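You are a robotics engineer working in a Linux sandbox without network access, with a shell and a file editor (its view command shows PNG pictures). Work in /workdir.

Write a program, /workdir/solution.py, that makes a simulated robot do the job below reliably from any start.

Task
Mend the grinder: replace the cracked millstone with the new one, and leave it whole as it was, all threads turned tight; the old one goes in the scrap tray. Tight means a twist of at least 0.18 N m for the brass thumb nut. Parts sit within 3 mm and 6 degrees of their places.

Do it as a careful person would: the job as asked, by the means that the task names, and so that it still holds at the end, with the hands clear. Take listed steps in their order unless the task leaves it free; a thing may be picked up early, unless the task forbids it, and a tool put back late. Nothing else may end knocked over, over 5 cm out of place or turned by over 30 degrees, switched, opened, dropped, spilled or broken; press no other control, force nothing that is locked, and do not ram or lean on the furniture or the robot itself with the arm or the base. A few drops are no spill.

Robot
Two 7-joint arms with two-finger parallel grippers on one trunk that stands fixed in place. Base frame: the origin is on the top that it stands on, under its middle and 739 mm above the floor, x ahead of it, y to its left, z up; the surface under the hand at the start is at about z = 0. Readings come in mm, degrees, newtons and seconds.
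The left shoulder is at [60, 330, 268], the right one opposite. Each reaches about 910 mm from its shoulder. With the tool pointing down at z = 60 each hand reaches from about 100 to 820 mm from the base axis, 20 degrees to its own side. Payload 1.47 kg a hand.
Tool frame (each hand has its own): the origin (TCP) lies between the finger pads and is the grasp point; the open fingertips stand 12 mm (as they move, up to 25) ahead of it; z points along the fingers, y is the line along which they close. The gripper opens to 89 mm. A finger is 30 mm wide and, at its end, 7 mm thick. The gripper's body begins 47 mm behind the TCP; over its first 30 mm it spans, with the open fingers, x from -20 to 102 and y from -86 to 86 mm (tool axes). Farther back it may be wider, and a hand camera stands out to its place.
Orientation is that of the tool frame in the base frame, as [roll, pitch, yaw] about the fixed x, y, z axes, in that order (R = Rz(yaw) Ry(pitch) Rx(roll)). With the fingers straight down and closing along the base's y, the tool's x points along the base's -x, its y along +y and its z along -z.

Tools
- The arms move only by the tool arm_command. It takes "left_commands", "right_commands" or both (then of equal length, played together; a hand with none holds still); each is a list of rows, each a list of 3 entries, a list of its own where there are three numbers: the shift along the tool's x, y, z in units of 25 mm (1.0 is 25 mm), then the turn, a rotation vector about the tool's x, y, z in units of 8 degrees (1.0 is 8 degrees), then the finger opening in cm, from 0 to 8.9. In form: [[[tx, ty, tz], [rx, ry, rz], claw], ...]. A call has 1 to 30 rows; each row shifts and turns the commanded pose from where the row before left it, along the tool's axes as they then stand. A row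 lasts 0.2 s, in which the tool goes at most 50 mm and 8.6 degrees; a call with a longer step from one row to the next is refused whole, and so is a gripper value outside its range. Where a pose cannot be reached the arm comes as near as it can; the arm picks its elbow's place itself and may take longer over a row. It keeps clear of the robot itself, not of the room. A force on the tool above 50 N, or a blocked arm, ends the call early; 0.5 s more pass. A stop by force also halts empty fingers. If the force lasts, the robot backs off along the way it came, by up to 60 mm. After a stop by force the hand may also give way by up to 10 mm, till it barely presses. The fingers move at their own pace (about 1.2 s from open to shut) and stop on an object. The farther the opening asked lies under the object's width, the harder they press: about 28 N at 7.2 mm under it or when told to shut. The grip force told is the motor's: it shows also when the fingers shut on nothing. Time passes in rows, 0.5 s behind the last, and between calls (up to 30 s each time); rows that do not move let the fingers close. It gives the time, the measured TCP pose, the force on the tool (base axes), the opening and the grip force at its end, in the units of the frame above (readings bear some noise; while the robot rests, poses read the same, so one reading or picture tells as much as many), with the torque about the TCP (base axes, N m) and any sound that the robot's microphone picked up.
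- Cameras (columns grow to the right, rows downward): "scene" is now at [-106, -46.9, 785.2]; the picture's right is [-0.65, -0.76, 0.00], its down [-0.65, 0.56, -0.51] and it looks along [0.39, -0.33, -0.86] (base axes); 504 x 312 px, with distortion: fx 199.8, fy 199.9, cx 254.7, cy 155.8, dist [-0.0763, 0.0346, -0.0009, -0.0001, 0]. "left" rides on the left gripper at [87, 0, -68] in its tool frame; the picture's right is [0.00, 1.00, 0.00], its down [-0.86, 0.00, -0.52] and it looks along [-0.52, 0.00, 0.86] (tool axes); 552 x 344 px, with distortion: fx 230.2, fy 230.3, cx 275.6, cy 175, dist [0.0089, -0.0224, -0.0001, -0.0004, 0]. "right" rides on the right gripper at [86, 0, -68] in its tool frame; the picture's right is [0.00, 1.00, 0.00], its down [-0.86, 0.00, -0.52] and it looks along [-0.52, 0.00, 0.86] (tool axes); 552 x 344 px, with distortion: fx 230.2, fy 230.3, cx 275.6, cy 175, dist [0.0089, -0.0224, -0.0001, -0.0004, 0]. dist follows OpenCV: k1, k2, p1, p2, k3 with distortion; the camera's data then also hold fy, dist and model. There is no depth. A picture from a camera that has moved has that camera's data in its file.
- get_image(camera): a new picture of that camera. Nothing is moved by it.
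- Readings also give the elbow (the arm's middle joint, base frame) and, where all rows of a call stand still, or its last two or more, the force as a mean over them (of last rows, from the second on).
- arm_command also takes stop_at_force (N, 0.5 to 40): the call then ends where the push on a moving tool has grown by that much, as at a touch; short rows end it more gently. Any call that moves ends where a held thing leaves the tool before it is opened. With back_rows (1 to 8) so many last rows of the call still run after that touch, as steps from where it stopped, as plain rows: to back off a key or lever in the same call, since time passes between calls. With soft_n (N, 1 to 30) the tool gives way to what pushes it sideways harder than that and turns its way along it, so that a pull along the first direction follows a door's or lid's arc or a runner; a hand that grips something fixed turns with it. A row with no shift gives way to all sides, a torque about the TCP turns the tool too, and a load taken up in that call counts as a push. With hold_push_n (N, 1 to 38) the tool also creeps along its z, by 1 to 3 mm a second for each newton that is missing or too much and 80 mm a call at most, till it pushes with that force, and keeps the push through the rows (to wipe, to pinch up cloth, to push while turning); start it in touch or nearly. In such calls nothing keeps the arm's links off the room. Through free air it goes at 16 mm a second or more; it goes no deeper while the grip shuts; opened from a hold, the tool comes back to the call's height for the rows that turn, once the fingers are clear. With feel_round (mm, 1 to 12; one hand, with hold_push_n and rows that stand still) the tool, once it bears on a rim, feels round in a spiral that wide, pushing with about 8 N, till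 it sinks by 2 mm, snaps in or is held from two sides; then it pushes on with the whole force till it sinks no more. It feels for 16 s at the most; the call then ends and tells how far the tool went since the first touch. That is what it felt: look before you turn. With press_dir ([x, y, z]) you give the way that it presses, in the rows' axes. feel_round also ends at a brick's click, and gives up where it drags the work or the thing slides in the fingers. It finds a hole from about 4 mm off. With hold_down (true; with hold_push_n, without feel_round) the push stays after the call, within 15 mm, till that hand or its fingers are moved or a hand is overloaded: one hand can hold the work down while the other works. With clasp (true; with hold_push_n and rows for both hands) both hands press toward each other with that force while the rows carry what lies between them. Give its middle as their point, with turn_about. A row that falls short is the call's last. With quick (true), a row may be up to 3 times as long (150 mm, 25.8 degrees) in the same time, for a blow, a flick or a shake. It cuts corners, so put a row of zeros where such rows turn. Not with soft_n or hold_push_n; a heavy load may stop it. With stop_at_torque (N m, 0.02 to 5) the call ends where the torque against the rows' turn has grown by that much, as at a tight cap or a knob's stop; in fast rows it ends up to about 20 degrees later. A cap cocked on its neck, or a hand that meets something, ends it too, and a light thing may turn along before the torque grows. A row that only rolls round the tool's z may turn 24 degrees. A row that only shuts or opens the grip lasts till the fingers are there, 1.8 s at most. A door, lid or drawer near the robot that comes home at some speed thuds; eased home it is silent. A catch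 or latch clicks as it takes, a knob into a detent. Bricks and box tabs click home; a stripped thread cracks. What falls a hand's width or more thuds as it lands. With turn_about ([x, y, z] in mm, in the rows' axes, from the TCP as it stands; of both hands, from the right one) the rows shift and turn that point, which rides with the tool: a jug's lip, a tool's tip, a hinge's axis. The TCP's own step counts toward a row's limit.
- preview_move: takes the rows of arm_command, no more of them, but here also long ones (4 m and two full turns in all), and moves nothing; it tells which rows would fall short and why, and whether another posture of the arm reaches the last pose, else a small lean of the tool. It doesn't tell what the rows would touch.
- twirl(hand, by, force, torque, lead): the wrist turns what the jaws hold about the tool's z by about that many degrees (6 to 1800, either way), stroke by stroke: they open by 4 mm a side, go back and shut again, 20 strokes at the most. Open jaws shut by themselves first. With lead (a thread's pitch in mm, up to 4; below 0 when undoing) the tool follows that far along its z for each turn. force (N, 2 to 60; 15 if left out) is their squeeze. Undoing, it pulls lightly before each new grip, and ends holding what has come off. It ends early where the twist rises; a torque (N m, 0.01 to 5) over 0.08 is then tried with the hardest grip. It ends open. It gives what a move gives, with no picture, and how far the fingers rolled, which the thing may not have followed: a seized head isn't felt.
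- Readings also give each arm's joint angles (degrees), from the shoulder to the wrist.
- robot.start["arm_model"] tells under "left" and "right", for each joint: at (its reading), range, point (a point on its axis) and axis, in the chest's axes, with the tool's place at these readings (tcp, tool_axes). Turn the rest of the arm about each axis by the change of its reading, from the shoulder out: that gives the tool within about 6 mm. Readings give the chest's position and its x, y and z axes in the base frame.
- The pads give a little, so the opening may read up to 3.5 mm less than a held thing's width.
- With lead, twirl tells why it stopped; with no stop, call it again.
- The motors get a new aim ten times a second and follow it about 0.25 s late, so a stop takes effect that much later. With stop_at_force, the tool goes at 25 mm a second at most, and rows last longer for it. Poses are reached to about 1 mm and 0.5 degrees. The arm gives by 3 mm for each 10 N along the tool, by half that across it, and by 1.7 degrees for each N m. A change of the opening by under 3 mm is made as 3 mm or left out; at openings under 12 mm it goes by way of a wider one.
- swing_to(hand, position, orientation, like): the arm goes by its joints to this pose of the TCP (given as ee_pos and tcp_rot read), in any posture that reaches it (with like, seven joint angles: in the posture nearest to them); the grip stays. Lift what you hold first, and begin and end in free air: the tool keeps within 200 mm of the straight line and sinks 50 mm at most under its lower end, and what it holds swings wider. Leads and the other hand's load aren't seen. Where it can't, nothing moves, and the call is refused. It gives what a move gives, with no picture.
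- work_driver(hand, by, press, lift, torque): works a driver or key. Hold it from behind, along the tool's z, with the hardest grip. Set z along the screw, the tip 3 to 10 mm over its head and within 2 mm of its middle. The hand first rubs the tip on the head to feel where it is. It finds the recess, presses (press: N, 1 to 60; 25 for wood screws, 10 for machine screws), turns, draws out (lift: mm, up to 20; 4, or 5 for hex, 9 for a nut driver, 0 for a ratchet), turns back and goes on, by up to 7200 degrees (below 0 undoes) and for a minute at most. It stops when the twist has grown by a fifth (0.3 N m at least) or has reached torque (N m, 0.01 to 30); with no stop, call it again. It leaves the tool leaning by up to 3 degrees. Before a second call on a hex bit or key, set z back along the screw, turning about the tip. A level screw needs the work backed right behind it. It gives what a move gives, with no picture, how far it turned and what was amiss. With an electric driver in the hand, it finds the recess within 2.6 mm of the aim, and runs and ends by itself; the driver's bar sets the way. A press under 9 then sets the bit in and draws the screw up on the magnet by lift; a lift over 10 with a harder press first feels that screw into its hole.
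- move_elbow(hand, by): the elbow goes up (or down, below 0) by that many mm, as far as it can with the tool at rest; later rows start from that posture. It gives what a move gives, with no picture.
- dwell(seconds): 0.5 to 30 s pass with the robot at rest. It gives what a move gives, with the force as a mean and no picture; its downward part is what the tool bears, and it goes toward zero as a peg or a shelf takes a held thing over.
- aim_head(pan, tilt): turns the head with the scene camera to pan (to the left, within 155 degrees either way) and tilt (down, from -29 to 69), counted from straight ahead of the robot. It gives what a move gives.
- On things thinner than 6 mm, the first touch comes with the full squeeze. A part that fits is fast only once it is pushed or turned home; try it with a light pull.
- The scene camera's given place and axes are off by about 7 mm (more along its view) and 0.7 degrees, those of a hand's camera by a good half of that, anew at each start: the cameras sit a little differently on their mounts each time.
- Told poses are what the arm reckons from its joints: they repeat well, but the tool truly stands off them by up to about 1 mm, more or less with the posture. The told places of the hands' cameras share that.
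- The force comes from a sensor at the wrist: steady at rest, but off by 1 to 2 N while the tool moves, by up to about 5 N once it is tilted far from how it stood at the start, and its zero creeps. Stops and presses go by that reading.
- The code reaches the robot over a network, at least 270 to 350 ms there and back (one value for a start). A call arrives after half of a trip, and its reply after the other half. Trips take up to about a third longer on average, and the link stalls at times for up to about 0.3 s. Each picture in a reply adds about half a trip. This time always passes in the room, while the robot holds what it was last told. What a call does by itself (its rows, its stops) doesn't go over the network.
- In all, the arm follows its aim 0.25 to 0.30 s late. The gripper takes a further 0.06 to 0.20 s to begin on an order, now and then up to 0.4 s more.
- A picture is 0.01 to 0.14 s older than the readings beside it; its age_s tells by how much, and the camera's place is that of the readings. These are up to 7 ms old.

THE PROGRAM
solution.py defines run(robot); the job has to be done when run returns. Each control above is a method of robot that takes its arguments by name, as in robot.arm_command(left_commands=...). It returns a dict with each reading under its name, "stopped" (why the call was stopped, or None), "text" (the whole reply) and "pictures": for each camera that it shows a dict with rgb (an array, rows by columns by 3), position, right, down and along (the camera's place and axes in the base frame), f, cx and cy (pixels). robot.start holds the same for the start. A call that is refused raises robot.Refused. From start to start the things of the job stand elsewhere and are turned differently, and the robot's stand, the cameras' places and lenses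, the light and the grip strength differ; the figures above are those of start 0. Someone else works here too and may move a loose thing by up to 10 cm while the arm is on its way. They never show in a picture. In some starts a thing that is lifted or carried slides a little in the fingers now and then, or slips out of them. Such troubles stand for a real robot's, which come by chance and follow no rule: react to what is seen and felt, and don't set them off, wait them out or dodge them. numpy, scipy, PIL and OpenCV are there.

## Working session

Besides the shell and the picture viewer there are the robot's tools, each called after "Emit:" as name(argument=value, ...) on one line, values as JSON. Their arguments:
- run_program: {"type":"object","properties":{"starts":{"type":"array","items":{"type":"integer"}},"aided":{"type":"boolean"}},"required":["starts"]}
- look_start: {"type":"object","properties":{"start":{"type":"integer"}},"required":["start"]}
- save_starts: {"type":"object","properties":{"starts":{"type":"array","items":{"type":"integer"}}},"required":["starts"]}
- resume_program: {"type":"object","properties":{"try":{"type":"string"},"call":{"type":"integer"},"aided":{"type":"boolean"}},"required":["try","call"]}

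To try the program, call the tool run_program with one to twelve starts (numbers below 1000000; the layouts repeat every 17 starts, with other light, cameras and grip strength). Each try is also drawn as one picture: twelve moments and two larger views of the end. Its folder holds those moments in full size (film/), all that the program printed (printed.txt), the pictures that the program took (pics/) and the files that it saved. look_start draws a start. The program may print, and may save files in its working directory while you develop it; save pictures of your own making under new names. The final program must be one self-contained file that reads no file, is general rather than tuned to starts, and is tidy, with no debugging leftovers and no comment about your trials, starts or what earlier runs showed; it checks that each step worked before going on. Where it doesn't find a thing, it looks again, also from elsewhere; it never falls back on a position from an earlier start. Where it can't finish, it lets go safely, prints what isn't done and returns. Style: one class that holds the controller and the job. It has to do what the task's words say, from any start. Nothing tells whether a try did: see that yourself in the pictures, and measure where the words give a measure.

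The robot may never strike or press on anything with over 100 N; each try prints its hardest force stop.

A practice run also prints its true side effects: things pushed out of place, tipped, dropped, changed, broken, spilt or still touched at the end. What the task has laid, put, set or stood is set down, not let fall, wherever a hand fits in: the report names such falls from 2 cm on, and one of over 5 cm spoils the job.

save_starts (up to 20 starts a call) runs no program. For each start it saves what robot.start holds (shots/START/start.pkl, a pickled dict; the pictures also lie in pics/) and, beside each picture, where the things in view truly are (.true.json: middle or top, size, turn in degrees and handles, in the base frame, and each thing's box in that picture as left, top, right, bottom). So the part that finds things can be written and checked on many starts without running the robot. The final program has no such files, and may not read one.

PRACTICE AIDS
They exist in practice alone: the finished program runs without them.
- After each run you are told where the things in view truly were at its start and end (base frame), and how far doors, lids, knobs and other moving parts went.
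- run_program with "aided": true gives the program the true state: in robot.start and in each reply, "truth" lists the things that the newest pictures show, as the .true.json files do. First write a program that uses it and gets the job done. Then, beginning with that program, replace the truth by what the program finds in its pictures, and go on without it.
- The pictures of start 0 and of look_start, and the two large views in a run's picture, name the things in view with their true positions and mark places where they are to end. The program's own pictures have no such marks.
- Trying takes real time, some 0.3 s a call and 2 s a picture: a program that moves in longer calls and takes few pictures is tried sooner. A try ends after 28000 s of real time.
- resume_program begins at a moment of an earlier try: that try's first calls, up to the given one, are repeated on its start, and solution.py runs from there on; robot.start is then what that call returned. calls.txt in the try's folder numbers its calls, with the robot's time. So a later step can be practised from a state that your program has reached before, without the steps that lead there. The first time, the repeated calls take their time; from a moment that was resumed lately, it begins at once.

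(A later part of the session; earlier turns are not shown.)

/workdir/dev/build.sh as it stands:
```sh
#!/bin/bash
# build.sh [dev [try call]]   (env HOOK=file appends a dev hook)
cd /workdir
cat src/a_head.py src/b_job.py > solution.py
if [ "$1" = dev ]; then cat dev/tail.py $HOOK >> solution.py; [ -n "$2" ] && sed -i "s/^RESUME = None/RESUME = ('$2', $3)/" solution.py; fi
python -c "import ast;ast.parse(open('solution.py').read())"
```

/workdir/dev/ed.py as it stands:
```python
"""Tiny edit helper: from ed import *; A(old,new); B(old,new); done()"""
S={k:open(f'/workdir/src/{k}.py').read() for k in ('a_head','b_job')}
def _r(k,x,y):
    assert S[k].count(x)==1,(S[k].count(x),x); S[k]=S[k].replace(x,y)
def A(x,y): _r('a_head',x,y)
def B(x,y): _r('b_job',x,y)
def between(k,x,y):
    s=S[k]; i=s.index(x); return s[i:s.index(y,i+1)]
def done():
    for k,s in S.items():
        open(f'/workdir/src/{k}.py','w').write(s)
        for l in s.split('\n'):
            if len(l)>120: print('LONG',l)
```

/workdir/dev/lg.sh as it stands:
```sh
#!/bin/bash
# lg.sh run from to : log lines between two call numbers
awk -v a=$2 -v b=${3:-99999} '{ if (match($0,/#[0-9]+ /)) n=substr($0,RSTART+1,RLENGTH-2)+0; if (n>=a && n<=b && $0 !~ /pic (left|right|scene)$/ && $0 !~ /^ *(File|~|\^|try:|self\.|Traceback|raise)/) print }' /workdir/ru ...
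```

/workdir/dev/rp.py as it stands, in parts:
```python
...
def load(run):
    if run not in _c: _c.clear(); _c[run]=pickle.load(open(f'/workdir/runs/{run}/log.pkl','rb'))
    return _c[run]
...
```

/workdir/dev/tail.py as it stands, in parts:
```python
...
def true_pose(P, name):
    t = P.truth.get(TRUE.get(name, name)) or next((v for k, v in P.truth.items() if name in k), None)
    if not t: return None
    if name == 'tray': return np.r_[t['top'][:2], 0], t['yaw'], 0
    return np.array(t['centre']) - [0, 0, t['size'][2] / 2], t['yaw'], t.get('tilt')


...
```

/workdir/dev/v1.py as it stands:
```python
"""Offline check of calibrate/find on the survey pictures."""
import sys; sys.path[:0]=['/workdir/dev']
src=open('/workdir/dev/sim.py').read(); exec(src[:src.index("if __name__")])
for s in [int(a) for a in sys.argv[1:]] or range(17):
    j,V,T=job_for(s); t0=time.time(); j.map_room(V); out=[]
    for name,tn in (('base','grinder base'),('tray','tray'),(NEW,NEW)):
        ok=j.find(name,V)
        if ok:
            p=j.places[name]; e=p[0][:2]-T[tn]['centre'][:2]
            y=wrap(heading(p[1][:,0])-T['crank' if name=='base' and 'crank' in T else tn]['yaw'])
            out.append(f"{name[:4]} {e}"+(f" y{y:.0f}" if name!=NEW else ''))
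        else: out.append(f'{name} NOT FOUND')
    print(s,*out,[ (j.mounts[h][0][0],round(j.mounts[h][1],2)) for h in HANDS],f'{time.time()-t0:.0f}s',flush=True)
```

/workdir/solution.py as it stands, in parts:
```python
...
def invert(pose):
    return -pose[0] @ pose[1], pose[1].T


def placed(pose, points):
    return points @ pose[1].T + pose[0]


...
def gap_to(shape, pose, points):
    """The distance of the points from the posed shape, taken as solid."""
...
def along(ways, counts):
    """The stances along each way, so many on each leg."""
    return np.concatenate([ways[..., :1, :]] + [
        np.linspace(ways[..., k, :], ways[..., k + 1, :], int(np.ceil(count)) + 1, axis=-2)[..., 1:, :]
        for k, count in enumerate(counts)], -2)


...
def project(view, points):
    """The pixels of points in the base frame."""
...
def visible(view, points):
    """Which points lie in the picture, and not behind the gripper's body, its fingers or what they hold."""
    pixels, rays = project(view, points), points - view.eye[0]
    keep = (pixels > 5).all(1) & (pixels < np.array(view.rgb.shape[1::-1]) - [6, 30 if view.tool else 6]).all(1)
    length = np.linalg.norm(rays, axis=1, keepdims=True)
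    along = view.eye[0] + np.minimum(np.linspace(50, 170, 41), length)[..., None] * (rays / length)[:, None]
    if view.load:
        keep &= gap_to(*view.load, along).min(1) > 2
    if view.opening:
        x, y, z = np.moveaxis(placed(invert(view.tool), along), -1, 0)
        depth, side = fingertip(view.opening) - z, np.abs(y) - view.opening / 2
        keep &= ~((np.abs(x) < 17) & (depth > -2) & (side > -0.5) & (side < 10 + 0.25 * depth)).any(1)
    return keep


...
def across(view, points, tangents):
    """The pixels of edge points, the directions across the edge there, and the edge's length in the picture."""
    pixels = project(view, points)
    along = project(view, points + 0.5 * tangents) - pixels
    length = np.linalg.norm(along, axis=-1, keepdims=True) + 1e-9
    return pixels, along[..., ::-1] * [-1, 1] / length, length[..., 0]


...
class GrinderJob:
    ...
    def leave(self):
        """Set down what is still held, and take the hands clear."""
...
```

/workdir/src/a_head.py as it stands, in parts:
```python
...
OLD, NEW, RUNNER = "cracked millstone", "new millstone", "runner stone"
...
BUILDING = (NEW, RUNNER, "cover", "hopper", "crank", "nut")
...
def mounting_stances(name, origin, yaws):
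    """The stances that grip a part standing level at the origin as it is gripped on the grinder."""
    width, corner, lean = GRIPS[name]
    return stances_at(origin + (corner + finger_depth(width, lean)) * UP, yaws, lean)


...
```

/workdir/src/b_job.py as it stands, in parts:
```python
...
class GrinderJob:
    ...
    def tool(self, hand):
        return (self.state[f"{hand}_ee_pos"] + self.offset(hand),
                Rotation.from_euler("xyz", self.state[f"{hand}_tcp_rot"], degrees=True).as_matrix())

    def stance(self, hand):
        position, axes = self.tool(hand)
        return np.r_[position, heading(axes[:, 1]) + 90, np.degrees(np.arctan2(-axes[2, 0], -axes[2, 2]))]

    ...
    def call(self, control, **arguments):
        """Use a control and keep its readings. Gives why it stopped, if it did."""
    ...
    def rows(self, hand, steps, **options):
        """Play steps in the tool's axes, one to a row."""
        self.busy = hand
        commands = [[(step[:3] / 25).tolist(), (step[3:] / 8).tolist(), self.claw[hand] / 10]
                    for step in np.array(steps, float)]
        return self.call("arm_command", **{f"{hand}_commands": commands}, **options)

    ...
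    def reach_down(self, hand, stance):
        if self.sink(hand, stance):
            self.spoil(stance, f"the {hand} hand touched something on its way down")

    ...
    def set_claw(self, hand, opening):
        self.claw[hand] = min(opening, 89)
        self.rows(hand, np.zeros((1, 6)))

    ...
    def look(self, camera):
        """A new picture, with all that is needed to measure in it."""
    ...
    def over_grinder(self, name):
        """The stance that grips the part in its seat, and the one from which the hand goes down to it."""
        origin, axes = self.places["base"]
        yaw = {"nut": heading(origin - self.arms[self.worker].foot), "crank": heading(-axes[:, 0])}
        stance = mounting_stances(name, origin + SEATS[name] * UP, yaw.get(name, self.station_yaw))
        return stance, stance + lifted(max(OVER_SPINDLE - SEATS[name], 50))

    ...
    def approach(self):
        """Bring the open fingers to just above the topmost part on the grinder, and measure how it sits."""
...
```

```bash
cd /workdir && f=$(grep -l "rolled: 180" runs/03[89]_*/log.txt); echo $f; n=$(grep -B1 "rolled: 180" $f | head -1 | grep -o "#[0-9]*" | tr -d '#'); W=200 dev/lg.sh $(basename $(dirname $f)) $((n-14)) $((n+22)) | grep -v "n=1 \|joints allow" | cut -c1-190
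```

```text
runs/039_start327/log.txt
 #294 735s cmd r n=10 stop_at_torque=0.08 [202. -124.1 240.6] [-35.3 0.1 -0.1] F [-1.9 -3.2 1.4] Tz 0.01 op 26.0 
 #296 739s cmd r n=9 [202.2 -123.8 240.7] [141.1 -0. -0.2] F [-0.5 0. 0.1] Tz 0.01 op 38.4 
 #299 746s cmd r n=10 stop_at_torque=0.08 [201.7 -123.9 239.9] [-35. 0.1 0.1] F [0. -5.7 1.1] Tz 0.01 op 26.0 
 #301 750s cmd r n=9 [201.8 -122.6 240. ] [140.6 -0. 0. ] F [-0.2 0.2 0.4] Tz 0.0 op 38.4 
 #304 757s cmd r n=10 stop_at_torque=0.08 [201.3 -123.5 239.4] [-4.9 0.2 0. ] F [-0.3 -0.3 0.3] Tz -0.01 op 26.0 STOP row 10 : the torque grew by the amoun
 #306 760s cmd r n=5 [201.4 -123.8 239.2] [80.6 0.3 -0.3] F [-0.1 -0.1 0.4] Tz 0.01 op 41.2 
 #308 770s twirl r by=180 force=40 torque=0.26 lead=1.0 [201.7 -124.7 238.7] [-94.8 0.1 -0.1] F [-0.4 0.2 0.3] Tz 0.01 op 39.2 
 fingers rolled: 180.0 | strokes: 2
 #310 774s cmd r n=10 saf=12 [201.2 -125. 289.2] [-94.9 0.2 -0.1] F [-0.2 0. 0.2] Tz 0.01 op 47.2 
 = locate_base base at [201.3 -122.8 0.3] yaw -44.9 tilt 0.0 ERR [-1.2 -0.8 0.3] ty -45.0 tilt 0 {'s': 0.8, 'f': 0.87} 0.3s
 = locate_top nut at [201.7 -123.7 212.4] yaw -44.9 tilt 0.0 ERR [-0.3 -0.3 1.4] ty 107.0 tilt 0 {'s': 0.92, 'f': 0.93} 0.0s
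> screw_down 
 > approach 
 #312 781s cmd r n=25 [201.3 -122.3 289.2] [55.7 0.2 -0.1] F [-0.3 0. 0.3] Tz 0.02 op 47.2 
 = locate_base base at [202.5 -124.3 0.3] yaw -45.1 tilt 0.0 ERR [0. -0.6 0.3] ty -45.0 tilt 0 {'s': 0.8, 'f': 0.87} 0.3s
 = locate_top nut at [202.2 -123.4 212.4] yaw -45.1 tilt 0.0 ERR [0.6 0.1 1.4] ty 107.0 tilt 0 {'s': 0.97, 'f': 0.9} 0.0s
 #314 785s cmd r n=11 saf=4.0 [202.2 -123.2 239.5] [55.6 -0.3 -0.2] F [-0.5 -0.1 0.5] Tz 0.02 op 47.2 
 #315 787s cmd r n=5 [202.3 -123. 239. ] [140.5 0.1 0.4] F [-0.4 0. 0.3] Tz 0.01 op 39.2 
 #318 791s cmd r n=10 stop_at_torque=0.08 [202.1 -124.2 239.3] [114.5 -0. -0.3] F [-0.4 0.4 0.3] Tz -0.04 op 27.2 STOP row 3 : the torque grew by the amount
 #320 794s cmd r n=2 [202.1 -124.1 239.2] [90.1 -0.1 -0.3] F [-0.2 0.2 0.2] Tz 0.02 op 41.2 
 #322 810s twirl r by=180 force=40 torque=0.26 lead=1.0 [202.2 -123.1 238.9] [80.4 -0. -0.3] F [-0.3 0.2 0.5] Tz 0.01 op 42.4 STOP the twist at the wrist rose to the torque asked for
 fingers rolled: 40.0 | strokes: 2
 #324 815s cmd r n=10 saf=12 [202.1 -123.4 288.3] [80.4 -0. -0.3] F [-0.4 -0.1 0.5] Tz 0.02 op 47.2 
 = locate_base base at [202.6 -124.4 -0.2] yaw -45.1 tilt 0.0 ERR [-0.3 -0.6 -0.2] ty -45.0 tilt 0 {'s': 0.83, 'f': 0.8} 0.3s
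 = locate_top nut at [201.7 -124. 211.8] yaw -45.1 tilt 0.0 ERR [-0. 0.3 0.8] ty 59.0 tilt 0 {'s': 0.93, 'f': 0.86} 0.0s
> leave 
 > back_off 
 #327 822s cmd r n=21 [314.8 -486.6 601.1] [-31.5 -31.1 -0.1] F [-0.1 -0.1 0.5] Tz 0.0 op 47.2 
```

```bash
cd /workdir && cat > dev/h6.py <<'E'


def HOOK(job, P):
    def work():
        hand = job.worker
        seated = mounting_stances("nut", job.approach()[0], job.over_grinder("nut")[0][3])
        job.reach_down(hand, seated)
        print('before', true_pose(P, 'nut'))
        for by, torque in ((30, 0.19), (30, 0.22), (30, 0.26)):
            stop = job.call("twirl", hand=hand, by=by, force=40, torque=torque, lead=1.0); job.look(hand)
            print(by, torque, stop, true_pose(P, 'nut')[1], true_pose(P, 'base')[1])
        job.set_claw(hand, 0)
        for k in range(8):
            job.rows(hand, [(0, 0, 0, 0, 0, -2)] + [(0,) * 6] * 2); t = job.state[hand + '_ft_torque'][2]; job.look(hand)
            print('undo', round(job.stance(hand)[3], 1), t, true_pose(P, 'nut')[1], true_pose(P, 'base')[1], end=' | ')
        job.set_claw(hand, 47)
    job.work = work
E
HOOK=dev/h6.py dev/build.sh dev 039_start327 325; sed -n '/^325\|#325\| 325/p' runs/039_start327/calls.txt | cut -c1-100
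```

```text
137 325.1 s get_image
325 814.9 s get_image
```

Emit:
resume_program(try="039_start327", call=325, aided=true)

```text
start 327: the program crashed; ended at 890 s after 30 calls; force stops 0; side effects: none; picture: runs/040_start327/film.png
truly, at the start (base frame, mm): new millstone middle [424.0, -214.0, 9.0], turned 140.0 degrees; stone cover middle [201.0, -124.0, 116.0], turned -45.0 degrees; grinder hopper middle [201.0, -124.0, 163.0], turned -45.0 degrees; grinder crank middle [228.0, -150.0, 219.0], turned -45.0 degrees; brass thumb nut middle [201.0, -124.0, 219.0], turned -45.0 degrees; scrap top [302.0, -368.0, 4.0], turned -38.0 degrees; grinder leaflet middle [623.0, -106.0, 133.0], turned -51.0 degrees; grinder base middle [201.0, -124.0, 109.0], turned -45.0 degrees
truly, at the end (base frame, mm): new millstone middle [202.0, -124.0, 94.0], turned -124.0 degrees; stone cover middle [202.0, -124.0, 116.0], turned -46.0 degrees; grinder hopper middle [203.0, -124.0, 163.0], turned -45.0 degrees; grinder crank middle [228.0, -150.0, 219.0], turned -45.0 degrees; brass thumb nut middle [202.0, -124.0, 219.0], turned 74.0 degrees; cracked millstone middle [301.0, -368.0, 13.0], turned -81.0 degrees; scrap top [302.0, -368.0, 4.0], turned -38.0 degrees
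before (array([ 202., -124.,  211.]), 59.0, 0)
30 0.19 the twist at the wrist rose to the torque asked for 60.0 -45.0
30 0.22 the twist at the wrist rose to the torque asked for 60.0 -45.0
30 0.26 the twist at the wrist rose to the torque asked for 58.0 -45.0
undo 37.9 -0.23 60.0 -45.0 | undo 40.0 -0.21 62.0 -45.0 | undo 42.2 -0.24 64.0 -45.0 | undo 44.1 -0.19 66.0 -45.0 | undo 46.3 -0.2 68.0 -45.0 | undo 48.2 -0.08 70.0 -45.0 | undo 50.2 -0.12 72.0 -45.0 | undo 52.3 -0.03 74.0 -45.0 | Traceback (most recent call last):
  File "<frozen runpy>", line 203, in _run_module_as_main
  File "<frozen runpy>", line 88, in _run_code
  File "solution.py", line 1849, in run
    pickle.dump(dict(log=P.log, ctx=P.ctx), open('log.pkl', 'wb'))
    ~~~~~~~~~~~^^^^^^^^^^^^^^^^^^^^^^^^^^^^^^^^^^^^^^^^^^^^^^^^^^^
AttributeError: Can't get local object 'HOOK.<locals>.work'
```

```bash
cd /workdir && export OMP_NUM_THREADS=1 OPENBLAS_NUM_THREADS=1 && PYTHONPATH=dev python - <<'E'
from ed import *
B(between('b_job','    def run(self):','def run(robot)'),'''    def undone(self):
        """What is still left to do."""
        left = [f"the {name} isn't on the grinder" for name in BUILDING if name not in self.stack]
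        left += ["the cracked millstone isn't in the tray"] * (not self.scrapped)
        return left + ["the nut isn't tight"] * (OLD not in self.stack and "nut" in self.stack)

    def run(self):
        """Do the job. Whatever stops it, tell what isn't done and let go safely."""
        try:
            self.work()
        except Exception as error:
            print(f"Stopped, as {error}. Not done: {'; '.join(self.undone())}.")
        self.leave()


''')
done()
E
dev/build.sh; python - <<'E'
import ast,re,collections
s=open('/workdir/solution.py').read(); t=ast.parse(s)
names=[]
for n in t.body:
    if isinstance(n,ast.FunctionDef): names.append(n.name)
    elif isinstance(n,ast.Assign):
        for x in ast.walk(n.targets[0]):
            if isinstance(x,ast.Name): names.append(x.id)
    elif isinstance(n,(ast.Import,ast.ImportFrom)): names+=[a.asname or a.name for a in n.names]
    elif isinstance(n,ast.ClassDef): names+=[m.name for m in n.body if isinstance(m,ast.FunctionDef)]
use=collections.Counter([x.id for x in ast.walk(t) if isinstance(x,ast.Name) and isinstance(x.ctx,ast.Load)]+[x.attr for x in ast.walk(t) if isinstance(x,ast.Attribute)])
print('unused',[n for n in names if not use[n]])
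for f in ast.walk(t):
    if isinstance(f,ast.FunctionDef):
        st={x.id for x in ast.walk(f) if isinstance(x,ast.Name) and isinstance(x.ctx,ast.Store)}|{a.arg for a in f.args.args}
        ld={x.id for x in ast.walk(f) if isinstance(x,ast.Name) and isinstance(x.ctx,ast.Load)}
        u=st-ld-{'_','self'}
        if u: print('unused local',f.name,u)
        sh=st&set(n.name for n in t.body if isinstance(n,ast.FunctionDef))
        if sh: print('shadows',f.name,sh)
print(len(s.split('\n')),max(map(len,s.split('\n'))), re.findall(r'(?i)truth|open\(|pickle|start \d|run \d',s))
E
sed -n 350,385p src/a_head.py
```

```text
unused ['__init__']
shadows visible {'along'}
shadows across {'along'}
1717 120 []
    turns = turn(((joints - arm.at)[..., None] * arm.axes).reshape(-1, 3)).reshape(-1, 7, 3, 3)
    points, directions = [], []
    for k in range(7):
        points.append(axes @ arm.points[k] + shift)
        directions.append(axes @ arm.axes[k])
        axes = axes @ turns[:, k]
        shift = points[-1] - axes @ arm.points[k]
    return axes @ arm.tcp + shift, axes @ arm.tool, np.stack(points, 1), np.stack(directions, 1)


def postures(arm, joints, paths):
    """The joint angles along each path of stances when the arm moves least, and whether it gets there."""
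    joints = np.array(np.broadcast_to(joints, (len(paths), 7)), float)
    found, reached = [], []
    for stances in np.swapaxes(paths, 0, 1):
        aims = attitudes(stances)
        for _ in range(3):
            tcp, axes, points, directions = arm_frames(arm, joints)
            twist = np.cross(axes, aims, axis=1).sum(2) / 2
            error = np.c_[(stances[:, :3] - tcp) / 300, twist]
            slopes = np.concatenate([np.cross(directions, tcp[:, None] - points) / 300, directions], -1)
            step = slopes @ np.linalg.solve(np.swapaxes(slopes, 1, 2) @ slopes + 1e-3 * np.eye(6), error[..., None])
            joints = np.clip(joints + np.degrees(np.clip(step[..., 0], -0.3, 0.3)), *arm.limits)
        found.append(joints)
        reached.append((np.abs(error).max(1) < 0.01) & ((axes * aims).sum((1, 2)) > 2))
    return np.stack(found, 1), np.stack(reached, 1)


def natural_postures(arm, paths):
    """The joint angles along each short path of stances, coming from the arm reaching straight out at it."""
    seed = np.tile([0.0, -20, 0, 120, 0, 80, 0], (len(paths), 1))
    tcp = arm_frames(arm, seed[:1])[0][0]
    goal = to_polar(arm, paths[:, 0])
    start = goal * [0, 1, 0, 0, 0] + [apart(tcp, arm.foot), 0, tcp[2], 0, 0]
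    seed[:, 0] = wrap(goal[:, 1] - heading(tcp - arm.foot)) * np.sign(arm.axes[0, 2])
    lead_in = start[:, None] + (goal - start)[:, None] * np.linspace(0, 1, 10)[:, None]
```

```bash
cd /workdir && export OMP_NUM_THREADS=1 OPENBLAS_NUM_THREADS=1 && PYTHONPATH=dev python - <<'E'
from ed import *
A('''    along = view.eye[0] + np.minimum(np.linspace(50, 170, 41), length)''','''    sight = view.eye[0] + np.minimum(np.linspace(50, 170, 41), length)''')
A('''gap_to(*view.load, along)''','''gap_to(*view.load, sight)''')
A('''placed(invert(view.tool), along)''','''placed(invert(view.tool), sight)''')
A('''    along = project(view, points + 0.5 * tangents) - pixels
    length = np.linalg.norm(along, axis=-1, keepdims=True) + 1e-9
    return pixels, along[..., ::-1]''','''    run_on = project(view, points + 0.5 * tangents) - pixels
    length = np.linalg.norm(run_on, axis=-1, keepdims=True) + 1e-9
    return pixels, run_on[..., ::-1]'''.replace('run_on','edge'))
B('''* (OLD not in self.stack and "nut" in self.stack)''','''* ("nut" in self.stack and (OLD not in self.stack or bool(self.proud)))''')
done()
E
dev/build.sh; python dev/v1.py 2>&1 | tail -3 | cut -c1-160; dev/build.sh; mkdir -p bak/v3b; cp src/*.py solution.py bak/v3b/; tail -22 solution.py; md5sum solution.py
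```

```text
14 base [ 5. -6.] y-0 tray [ 5. -3.] y-180 new  [ 5. -5.] [(array([ 89.3,   0.5, -66.8]), np.float64(0.88)), (array([ 88.5,   2.4, -78.4]), np.float64(0.88))] 6
15 base [ 3. -1.] y-0 tray [-5.  3.] y-180 new  [-3. -1.] [(array([ 85.3,   2.5, -72.1]), np.float64(0.94)), (array([ 89.8,   2.5, -65.3]), np.float64(0.91))] 7
16 base [ 9. -7.] y0 tray [1. 1.] y-179 new  [ 2. -1.] [(array([ 83.1,  -0.2, -68.5]), np.float64(0.95)), (array([ 88.7,   1.1, -64.4]), np.float64(0.96))] 6s
        if self.room:
            with suppress(LookupError):
                self.back_off()
                self.retire(self.busy)

    def undone(self):
        """What is still left to do."""
        left = [f"the {name} isn't on the grinder" for name in BUILDING if name not in self.stack]
        left += ["the cracked millstone isn't in the tray"] * (not self.scrapped)
        return left + ["the nut isn't tight"] * ("nut" in self.stack and (OLD not in self.stack or bool(self.proud)))

    def run(self):
        """Do the job. Whatever stops it, tell what isn't done and let go safely."""
        try:
            self.work()
        except Exception as error:
            print(f"Stopped, as {error}. Not done: {'; '.join(self.undone())}.")
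        self.leave()


def run(robot):
    GrinderJob(robot).run()
070945410bf7553c579984222bd739b4  solution.py
```

Emit:
run_program(starts=[408,409,410,411,412,413,414,415,416,417,418,419], aided=false)

```text
start 408: the program ran to its end; ended at 959 s after 389 calls; force stops 0; side effects: none; picture: runs/041_start408/film.png
truly, at the start (base frame, mm): new millstone middle [309.0, -299.0, 9.0], turned 163.0 degrees; stone cover middle [201.0, -194.0, 116.0], turned -45.0 degrees; grinder hopper middle [201.0, -194.0, 163.0], turned -45.0 degrees; grinder crank middle [228.0, -221.0, 219.0], turned -45.0 degrees; brass thumb nut middle [201.0, -194.0, 219.0], turned -45.0 degrees; scrap top [393.0, -468.0, 4.0], turned 135.0 degrees; scrap tray middle [393.0, -468.0, 11.0], turned 135.0 degrees; grinder base middle [201.0, -194.0, 109.0], turned -45.0 degrees
truly, at the end (base frame, mm): new millstone middle [202.0, -193.0, 94.0], turned -143.0 degrees; stone cover middle [202.0, -195.0, 116.0], turned -40.0 degrees; grinder hopper middle [203.0, -195.0, 163.0], turned 73.0 degrees; grinder crank middle [228.0, -221.0, 219.0], turned -45.0 degrees; brass thumb nut middle [202.0, -194.0, 219.0], turned 65.0 degrees; cracked millstone middle [394.0, -468.0, 13.0], turned -108.0 degrees; scrap top [393.0, -468.0, 4.0], turned 135.0 degrees

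start 409: the program ran to its end; ended at 873 s after 344 calls; force stops 0; side effects: none; picture: runs/041_start409/film.png
truly, at the start (base frame, mm): new millstone middle [279.0, -9.0, 9.0], turned -13.0 degrees; stone cover middle [205.0, 120.0, 116.0], turned -90.0 degrees; grinder hopper middle [205.0, 120.0, 163.0], turned -90.0 degrees; grinder crank middle [205.0, 82.0, 219.0], turned -90.0 degrees; brass thumb nut middle [205.0, 120.0, 219.0], turned -90.0 degrees; scrap top [186.0, -175.0, 4.0], turned -106.0 degrees; grinder leaflet middle [545.0, -140.0, 133.0], turned -102.0 degrees; grinder base middle [205.0, 120.0, 109.0], turned -90.0 degrees; scrap tray middle [186.0, -175.0, 11.0], turned -106.0 degrees
truly, at the end (base frame, mm): grey runner stone middle [206.0, 119.0, 112.0], turned -62.0 degrees; stone cover middle [206.0, 119.0, 116.0], turned -61.0 degrees; grinder hopper middle [206.0, 119.0, 163.0], turned -61.0 degrees; grinder crank middle [205.0, 82.0, 219.0], turned -91.0 degrees; brass thumb nut middle [206.0, 119.0, 219.0], turned 31.0 degrees; cracked millstone middle [185.0, -174.0, 13.0], turned -125.0 degrees; scrap top [186.0, -175.0, 4.0], turned -106.0 degrees

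start 410: the program ran to its end; ended at 931 s after 384 calls; force stops 0; side effects: none; picture: runs/041_start410/film.png
truly, at the start (base frame, mm): new millstone middle [276.0, -345.0, 9.0], turned -131.0 degrees; grey runner stone middle [166.0, -159.0, 112.0], turned -45.0 degrees; stone cover middle [166.0, -159.0, 116.0], turned -45.0 degrees; grinder hopper middle [166.0, -159.0, 163.0], turned -45.0 degrees; grinder crank middle [193.0, -186.0, 219.0], turned -45.0 degrees; brass thumb nut middle [166.0, -159.0, 219.0], turned -45.0 degrees; scrap top [357.0, -482.0, 4.0], turned -43.0 degrees; scrap tray middle [357.0, -482.0, 11.0], turned -43.0 degrees; grinder base middle [166.0, -159.0, 109.0], turned -45.0 degrees; grinder leaflet middle [591.0, -289.0, 133.0], turned -41.0 degrees
truly, at the end (base frame, mm): new millstone middle [167.0, -159.0, 94.0], turned -76.0 degrees; stone cover middle [167.0, -159.0, 116.0], turned -19.0 degrees; grinder hopper middle [167.0, -158.0, 163.0], turned -48.0 degrees; grinder crank middle [193.0, -185.0, 219.0], turned -45.0 degrees; brass thumb nut middle [166.0, -159.0, 219.0], turned 59.0 degrees; cracked millstone middle [359.0, -485.0, 13.0], turned -135.0 degrees; scrap top [357.0, -482.0, 4.0], turned -43.0 degrees

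start 411: the program ran to its end; ended at 1012 s after 441 calls; force stops 0; side effects: none; picture: runs/041_start411/film.png
truly, at the start (base frame, mm): new millstone middle [375.0, -282.0, 9.0], turned -149.0 degrees; grey runner stone middle [201.0, -194.0, 112.0], turned -45.0 degrees; stone cover middle [201.0, -194.0, 116.0], turned -45.0 degrees; grinder hopper middle [201.0, -194.0, 163.0], turned -45.0 degrees; grinder crank middle [228.0, -221.0, 219.0], turned -45.0 degrees; brass thumb nut middle [201.0, -194.0, 219.0], turned -45.0 degrees; scrap top [254.0, -442.0, 4.0], turned 174.0 degrees; grinder leaflet middle [525.0, -161.0, 133.0], turned -44.0 degrees; grinder base middle [201.0, -194.0, 109.0], turned -45.0 degrees
truly, at the end (base frame, mm): new millstone middle [202.0, -193.0, 94.0], turned -19.0 degrees; stone cover middle [201.0, -194.0, 116.0], turned 75.0 degrees; grinder hopper middle [201.0, -194.0, 163.0], turned -29.0 degrees; grinder crank middle [228.0, -220.0, 219.0], turned -45.0 degrees; brass thumb nut middle [202.0, -194.0, 219.0], turned 49.0 degrees; cracked millstone middle [253.0, -441.0, 13.0], turned -124.0 degrees; scrap top [254.0, -442.0, 4.0], turned 174.0 degrees

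start 412: the program ran to its end; ended at 822 s after 336 calls; force stops 0; side effects: none; picture: runs/041_start412/film.png
truly, at the start (base frame, mm): new millstone middle [424.0, -214.0, 9.0], turned 140.0 degrees; grey runner stone middle [201.0, -124.0, 112.0], turned -45.0 degrees; stone cover middle [201.0, -124.0, 116.0], turned -45.0 degrees; grinder hopper middle [201.0, -124.0, 163.0], turned -45.0 degrees; grinder crank middle [228.0, -150.0, 219.0], turned -45.0 degrees; brass thumb nut middle [201.0, -124.0, 219.0], turned -45.0 degrees; scrap top [302.0, -368.0, 4.0], turned -38.0 degrees; grinder base middle [201.0, -124.0, 109.0], turned -45.0 degrees; scrap tray middle [302.0, -368.0, 11.0], turned -38.0 degrees; grinder leaflet middle [623.0, -106.0, 133.0], turned -51.0 degrees
truly, at the end (base frame, mm): new millstone middle [202.0, -123.0, 94.0], turned -113.0 degrees; stone cover middle [202.0, -123.0, 116.0], turned -46.0 degrees; grinder hopper middle [202.0, -122.0, 163.0], turned -47.0 degrees; grinder crank middle [228.0, -149.0, 219.0], turned -45.0 degrees; brass thumb nut middle [202.0, -123.0, 219.0], turned 38.0 degrees; cracked millstone middle [302.0, -368.0, 13.0], turned -72.0 degrees; scrap top [302.0, -368.0, 4.0], turned -38.0 degrees

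start 413: the program ran to its end; ended at 956 s after 374 calls; force stops 0; side effects: none; picture: runs/041_start413/film.png
truly, at the start (base frame, mm): new millstone middle [128.0, -238.0, 9.0], turned -30.0 degrees; grey runner stone middle [201.0, -124.0, 112.0], turned -45.0 degrees; stone cover middle [201.0, -124.0, 116.0], turned -45.0 degrees; grinder hopper middle [201.0, -124.0, 163.0], turned -45.0 degrees; grinder crank middle [228.0, -150.0, 219.0], turned -45.0 degrees; brass thumb nut middle [201.0, -124.0, 219.0], turned -45.0 degrees; scrap top [407.0, -432.0, 4.0], turned -53.0 degrees; grinder base middle [201.0, -124.0, 109.0], turned -45.0 degrees; grinder leaflet middle [631.0, -31.0, 133.0], turned -39.0 degrees
truly, at the end (base frame, mm): new millstone middle [202.0, -122.0, 94.0], turned -78.0 degrees; stone cover middle [203.0, -122.0, 116.0], turned -42.0 degrees; grinder hopper middle [203.0, -122.0, 163.0], turned -42.0 degrees; grinder crank middle [229.0, -149.0, 219.0], turned -45.0 degrees; brass thumb nut middle [202.0, -123.0, 219.0], turned 63.0 degrees; cracked millstone middle [406.0, -432.0, 13.0], turned -121.0 degrees; scrap top [407.0, -432.0, 4.0], turned -53.0 degrees

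start 414: the program ran to its end; ended at 836 s after 328 calls; force stops 0; side effects: none; picture: runs/041_start414/film.png
truly, at the start (base frame, mm): new millstone middle [275.0, -281.0, 9.0], turned -27.0 degrees; grey runner stone middle [255.0, -130.0, 112.0], turned -90.0 degrees; stone cover middle [255.0, -130.0, 116.0], turned -90.0 degrees; grinder hopper middle [255.0, -130.0, 163.0], turned -90.0 degrees; grinder crank middle [255.0, -168.0, 219.0], turned -90.0 degrees; brass thumb nut middle [255.0, -130.0, 219.0], turned -90.0 degrees; scrap top [257.0, -450.0, 4.0], turned -89.0 degrees; grinder base middle [255.0, -130.0, 109.0], turned -90.0 degrees; grinder leaflet middle [525.0, -423.0, 133.0], turned -87.0 degrees
truly, at the end (base frame, mm): new millstone middle [256.0, -128.0, 94.0], turned -1.0 degrees; stone cover middle [255.0, -128.0, 116.0], turned -89.0 degrees; grinder hopper middle [255.0, -128.0, 163.0], turned -83.0 degrees; grinder crank middle [255.0, -166.0, 219.0], turned -90.0 degrees; brass thumb nut middle [255.0, -129.0, 219.0], turned 12.0 degrees; cracked millstone middle [257.0, -450.0, 13.0], turned 174.0 degrees; scrap top [257.0, -450.0, 4.0], turned -89.0 degrees

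start 415: the program ran to its end; ended at 858 s after 344 calls; force stops 0; side effects: none; picture: runs/041_start415/film.png
truly, at the start (base frame, mm): new millstone middle [195.0, -338.0, 9.0], turned -61.0 degrees; grey runner stone middle [166.0, -159.0, 112.0], turned -45.0 degrees; stone cover middle [166.0, -159.0, 116.0], turned -45.0 degrees; grinder hopper middle [166.0, -159.0, 163.0], turned -45.0 degrees; grinder crank middle [193.0, -186.0, 219.0], turned -45.0 degrees; brass thumb nut middle [166.0, -159.0, 219.0], turned -45.0 degrees; scrap top [326.0, -490.0, 4.0], turned -29.0 degrees; scrap tray middle [326.0, -490.0, 11.0], turned -29.0 degrees; grinder leaflet middle [507.0, -252.0, 133.0], turned -40.0 degrees
truly, at the end (base frame, mm): new millstone middle [168.0, -160.0, 94.0], turned -12.0 degrees; stone cover middle [167.0, -159.0, 116.0], turned -52.0 degrees; grinder hopper middle [167.0, -159.0, 163.0], turned -25.0 degrees; grinder crank middle [193.0, -186.0, 219.0], turned -46.0 degrees; brass thumb nut middle [167.0, -159.0, 219.0], turned 6.0 degrees; cracked millstone middle [324.0, -489.0, 13.0], turned -134.0 degrees; scrap top [326.0, -490.0, 4.0], turned -29.0 degrees

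start 416: the program ran to its end; ended at 875 s after 359 calls; force stops 0; side effects: none; picture: runs/041_start416/film.png
truly, at the start (base frame, mm): new millstone middle [424.0, 77.0, 9.0], turned 84.0 degrees; grey runner stone middle [265.0, 131.0, 112.0], turned 45.0 degrees; stone cover middle [265.0, 131.0, 116.0], turned 45.0 degrees; grinder hopper middle [265.0, 131.0, 163.0], turned 45.0 degrees; grinder crank middle [292.0, 157.0, 219.0], turned 45.0 degrees; brass thumb nut middle [265.0, 131.0, 219.0], turned 45.0 degrees; scrap top [528.0, 283.0, 4.0], turned 66.0 degrees; grinder base middle [265.0, 131.0, 109.0], turned 45.0 degrees; grinder leaflet middle [350.0, 543.0, 133.0], turned 60.0 degrees
truly, at the end (base frame, mm): stone cover middle [264.0, 130.0, 116.0], turned 45.0 degrees; grinder hopper middle [264.0, 129.0, 163.0], turned -65.0 degrees; grinder crank middle [292.0, 157.0, 219.0], turned 44.0 degrees; brass thumb nut middle [265.0, 131.0, 219.0], turned 90.0 degrees; cracked millstone middle [529.0, 281.0, 13.0], turned -11.0 degrees; scrap top [528.0, 283.0, 4.0], turned 66.0 degrees

start 417: the program ran to its end; ended at 927 s after 370 calls; force stops 0; side effects: none; picture: runs/041_start417/film.png
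truly, at the start (base frame, mm): new millstone middle [300.0, -195.0, 9.0], turned 137.0 degrees; grey runner stone middle [201.0, -124.0, 112.0], turned -45.0 degrees; stone cover middle [201.0, -124.0, 116.0], turned -45.0 degrees; grinder hopper middle [201.0, -124.0, 163.0], turned -45.0 degrees; grinder crank middle [228.0, -150.0, 219.0], turned -45.0 degrees; brass thumb nut middle [201.0, -124.0, 219.0], turned -45.0 degrees; scrap top [363.0, -355.0, 4.0], turned -147.0 degrees; grinder leaflet middle [576.0, -202.0, 133.0], turned -32.0 degrees
truly, at the end (base frame, mm): new millstone middle [201.0, -122.0, 94.0], turned 85.0 degrees; stone cover middle [202.0, -122.0, 116.0], turned -43.0 degrees; grinder hopper middle [202.0, -121.0, 163.0], turned 40.0 degrees; grinder crank middle [228.0, -149.0, 219.0], turned -45.0 degrees; brass thumb nut middle [202.0, -123.0, 219.0], turned 65.0 degrees; cracked millstone middle [362.0, -356.0, 13.0], turned -101.0 degrees; scrap top [363.0, -355.0, 4.0], turned -147.0 degrees

start 418: the program ran to its end; ended at 858 s after 346 calls; force stops 0; side effects: none; picture: runs/041_start418/film.png
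truly, at the start (base frame, mm): new millstone middle [247.0, -355.0, 9.0], turned -19.0 degrees; grey runner stone middle [237.0, -159.0, 112.0], turned -45.0 degrees; stone cover middle [237.0, -159.0, 116.0], turned -45.0 degrees; grinder hopper middle [237.0, -159.0, 163.0], turned -45.0 degrees; grinder crank middle [263.0, -186.0, 219.0], turned -45.0 degrees; brass thumb nut middle [237.0, -159.0, 219.0], turned -45.0 degrees; scrap top [535.0, -384.0, 4.0], turned -43.0 degrees; grinder base middle [237.0, -159.0, 109.0], turned -45.0 degrees
truly, at the end (base frame, mm): new millstone middle [237.0, -158.0, 94.0], turned 36.0 degrees; stone cover middle [238.0, -158.0, 116.0], turned 42.0 degrees; grinder hopper middle [237.0, -159.0, 163.0], turned -45.0 degrees; grinder crank middle [263.0, -185.0, 219.0], turned -45.0 degrees; brass thumb nut middle [237.0, -159.0, 219.0], turned 53.0 degrees; cracked millstone middle [535.0, -381.0, 13.0], turned -157.0 degrees; scrap top [535.0, -384.0, 4.0], turned -43.0 degrees

start 419: the program ran to its end; ended at 819 s after 331 calls; force stops 0; side effects: none; picture: runs/041_start419/film.png
truly, at the start (base frame, mm): new millstone middle [161.0, -21.0, 9.0], turned -91.0 degrees; grey runner stone middle [205.0, 120.0, 112.0], turned -90.0 degrees; stone cover middle [205.0, 120.0, 116.0], turned -90.0 degrees; grinder hopper middle [205.0, 120.0, 163.0], turned -90.0 degrees; grinder crank middle [205.0, 82.0, 219.0], turned -90.0 degrees; brass thumb nut middle [205.0, 120.0, 219.0], turned -90.0 degrees; scrap top [281.0, -206.0, 4.0], turned -94.0 degrees; grinder leaflet middle [537.0, -118.0, 133.0], turned -99.0 degrees; scrap tray middle [281.0, -206.0, 11.0], turned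 -94.0 degrees
truly, at the end (base frame, mm): grey runner stone middle [205.0, 120.0, 112.0], turned -66.0 degrees; stone cover middle [206.0, 119.0, 116.0], turned -56.0 degrees; grinder hopper middle [206.0, 119.0, 163.0], turned -91.0 degrees; grinder crank middle [205.0, 82.0, 219.0], turned -90.0 degrees; brass thumb nut middle [205.0, 120.0, 219.0], turned 15.0 degrees; cracked millstone middle [281.0, -207.0, 13.0], turned -5.0 degrees; scrap top [281.0, -206.0, 4.0], turned -94.0 degrees
```

```bash
cd /workdir; md5sum solution.py; ls runs/041_start416; ls runs/041_start416/pics | wc -l; ls runs/041_start416/pics | tail -4; wc -c runs/041_*/printed.txt | tr '\n' ' '; echo; tail -8 runs/041_start416/calls.txt; cut -d' ' -f4- runs/041_*/calls.txt | sed -E 's/[0-9.]+/N/g' | sort | uniq -c | sort -rn | head
```

```text
070945410bf7553c579984222bd739b4  solution.py
calls.txt
film
film.png
pics
printed.txt
solution.py
138
343_right.json
343_right.png
408_right.json
408_right.png
0 runs/041_start408/printed.txt 0 runs/041_start409/printed.txt 0 runs/041_start410/printed.txt 0 runs/041_start411/printed.txt 0 runs/041_start412/printed.txt 0 runs/041_start413/printed.txt 0 runs/041_start414/printed.txt 0 runs/041_start415/printed.txt 0 runs/041_start416/printed.txt 0 runs/041_start417/printed.txt 0 runs/041_start418/printed.txt 0 runs/041_start419/printed.txt 0 total 
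352 849.6 s arm_command
353 850.6 s arm_command
354 864.4 s twirl
355 865.5 s arm_command
356 868.4 s arm_command
357 868.6 s get_image
358 870.1 s arm_command
359 875.1 s arm_command
   3514 arm_command
    736 get_image
     48 move_elbow
     24 twirl
     24 swing_to
```

View /workdir/runs/041_start416/film.png

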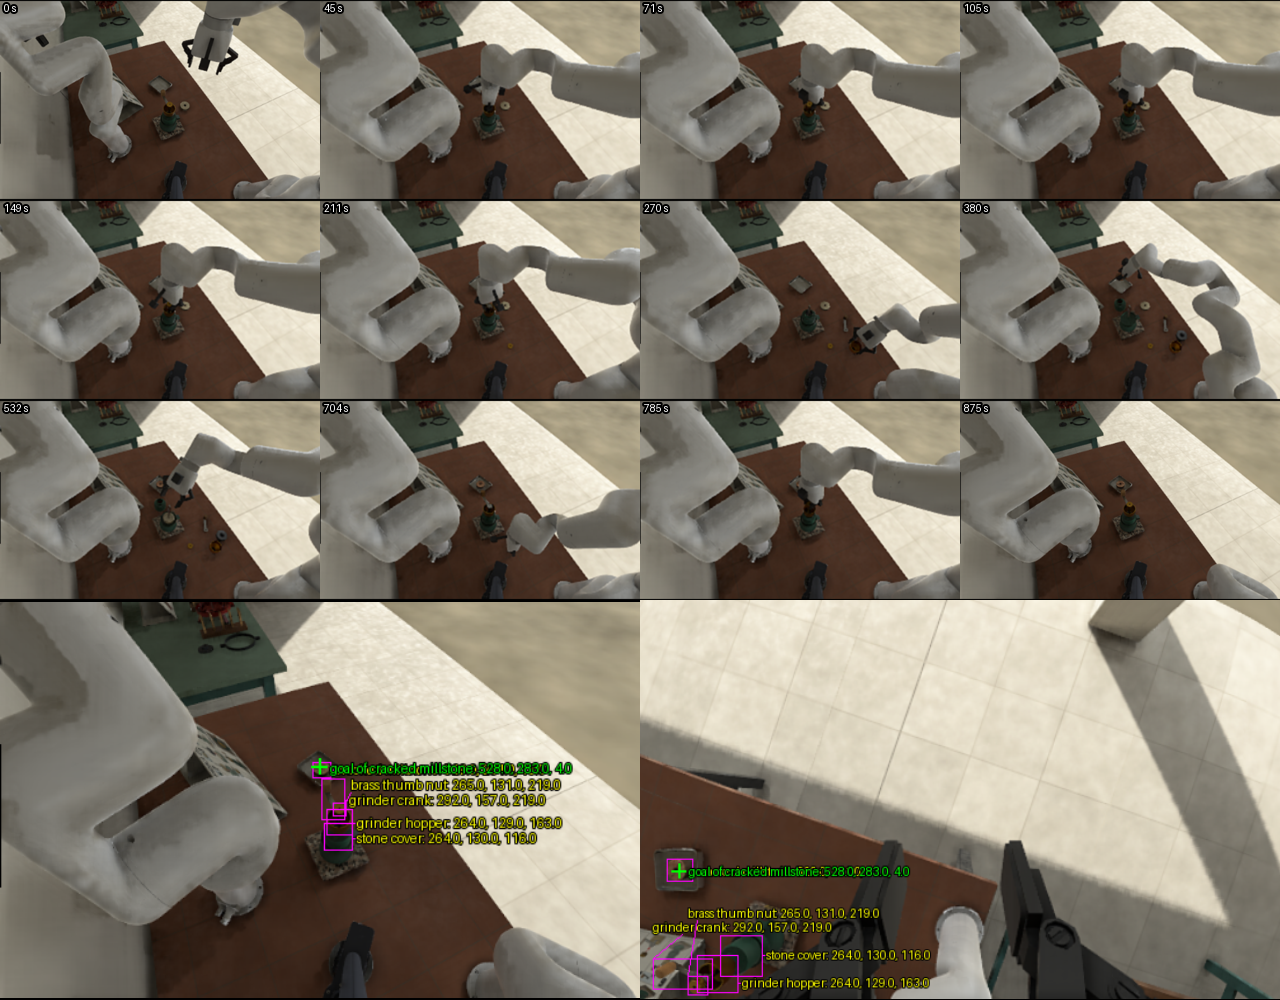

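```bash
cd /workdir && cat runs/041_start416/pics/343_right.json | cut -c1-400; cat > dev/stones.py <<'E'
# montage: for each run, the last close view of the lower stone and of the runner on the spindle (turned upright)
import sys,glob,json,numpy as np,cv2
tiles=[]
for d in sorted(glob.glob('/workdir/runs/'+sys.argv[1]+'_*')):
    P=[]
    for f in sorted(glob.glob(d+'/pics/*_[lr]*.json'),key=lambda f:int(f.split('/')[-1].split('_')[0])):
        j=json.load(open(f)); R=np.transpose([j['right'],j['down'],j['along']]); P.append((f,np.array(j['position']),R,j))
    axis=None
    for f,p,R,j in P[::-1]:
        if 300<p[2]<400: axis=p+R@[0,0,1]*0; tool=p+R@np.array([0,86.5*.857-68*.515,86.5*.515+68*.857]); axis=tool[:2]; break
    for lo,hi in ((155,172),(172,186)):
        c=[(f,p,R,j) for f,p,R,j in P for t in [p+R@np.array([0,86.5*.857-68*.515,86.5*.515+68*.857])] if np.hypot(*(t[:2]-axis))<14 and lo<t[2]<hi]
        f,p,R,j=c[-1]; q=(np.r_[axis,105]-p)@R; u,v=int(j['f']*q[0]/q[2]+j['cx']),int(j['f']*q[1]/q[2]+j['cy'])
        im=cv2.copyMakeBorder(cv2.imread(f[:-4]+'png'),100,100,100,100,0)[v+100-70:v+100+70,u+100-80:u+100+80][::-1,::-1].copy()
        cv2.putText(im,d[-3:],(2,12),0,0.45,(255,255,255),1); tiles.append(im)
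while len(tiles)%8: tiles.append(tiles[0]*0)
cv2.imwrite('/workdir/view/b.png',np.vstack([np.hstack(tiles[i:i+8]) for i in range(0,len(tiles),8)]))
E
python dev/stones.py 041
```

```text
{"position": [302.2, 209.6, 355.8], "right": [0.9123, -0.4095, -0.0], "down": [-0.3504, -0.7807, 0.5173], "along": [-0.2118, -0.472, -0.8557], "f": 230.2, "cx": 275.6, "cy": 175.0, "fy": 230.3, "dist": [0.0089, -0.0224, -0.0001, -0.0004, 0], "model": "radial", "age_s": 0.017}
```

View /workdir/view/b.png

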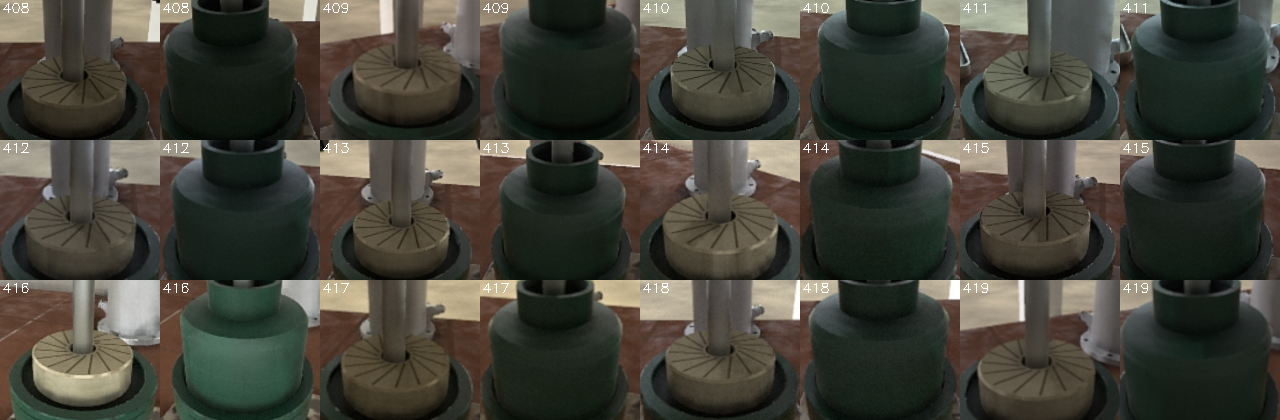

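```bash
cd /workdir && python - <<'E'
s=open('dev/stones.py').read()
s=s.replace("    for lo,hi in ((155,172),(172,186)):","    last=-1\n    for lo,hi in ((155,172),(172,186)):")
s=s.replace("f,p,R,j=c[-1];","num=lambda x:int(x[0].split('/')[-1].split('_')[0]); pick=c[-1] if lo==155 else [x for x in c if num(x)>last][0]; last=num(pick); f,p,R,j=pick;")
open('dev/stones.py','w').write(s)
E
python dev/stones.py 041
```

```text
(no output)
```

View /workdir/view/b.png

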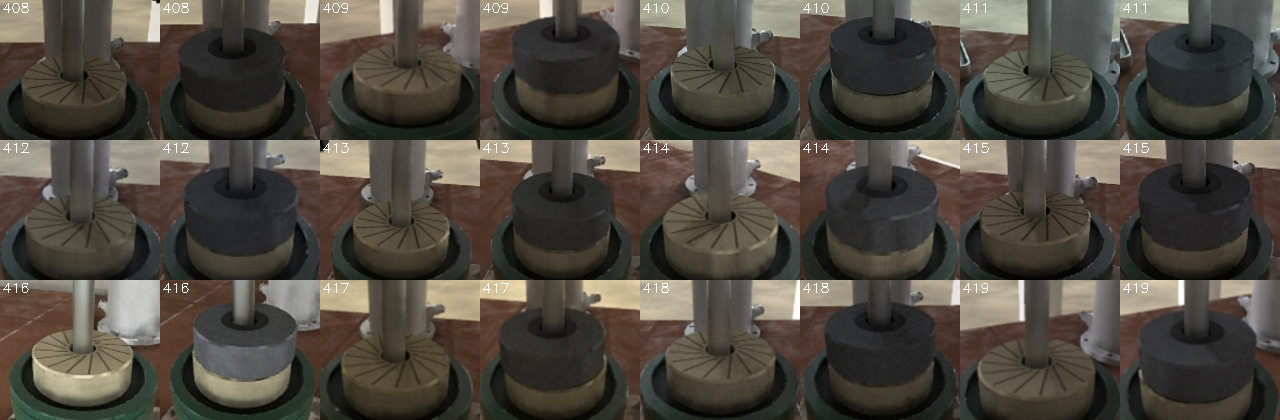

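```bash
cd /workdir && PYTHONPATH=dev python - <<'E'
from ed import *
B('''                trouble = str(error)
''','''                trouble = str(error)
                print(f"Trying again, as {trouble}.")
''')
done()
E
dev/build.sh; mkdir -p bak/v3c; cp src/*.py solution.py bak/v3c/; md5sum solution.py
```

```text
bd853c3fcf7cdcd71235feef8e63ab41  solution.py
```

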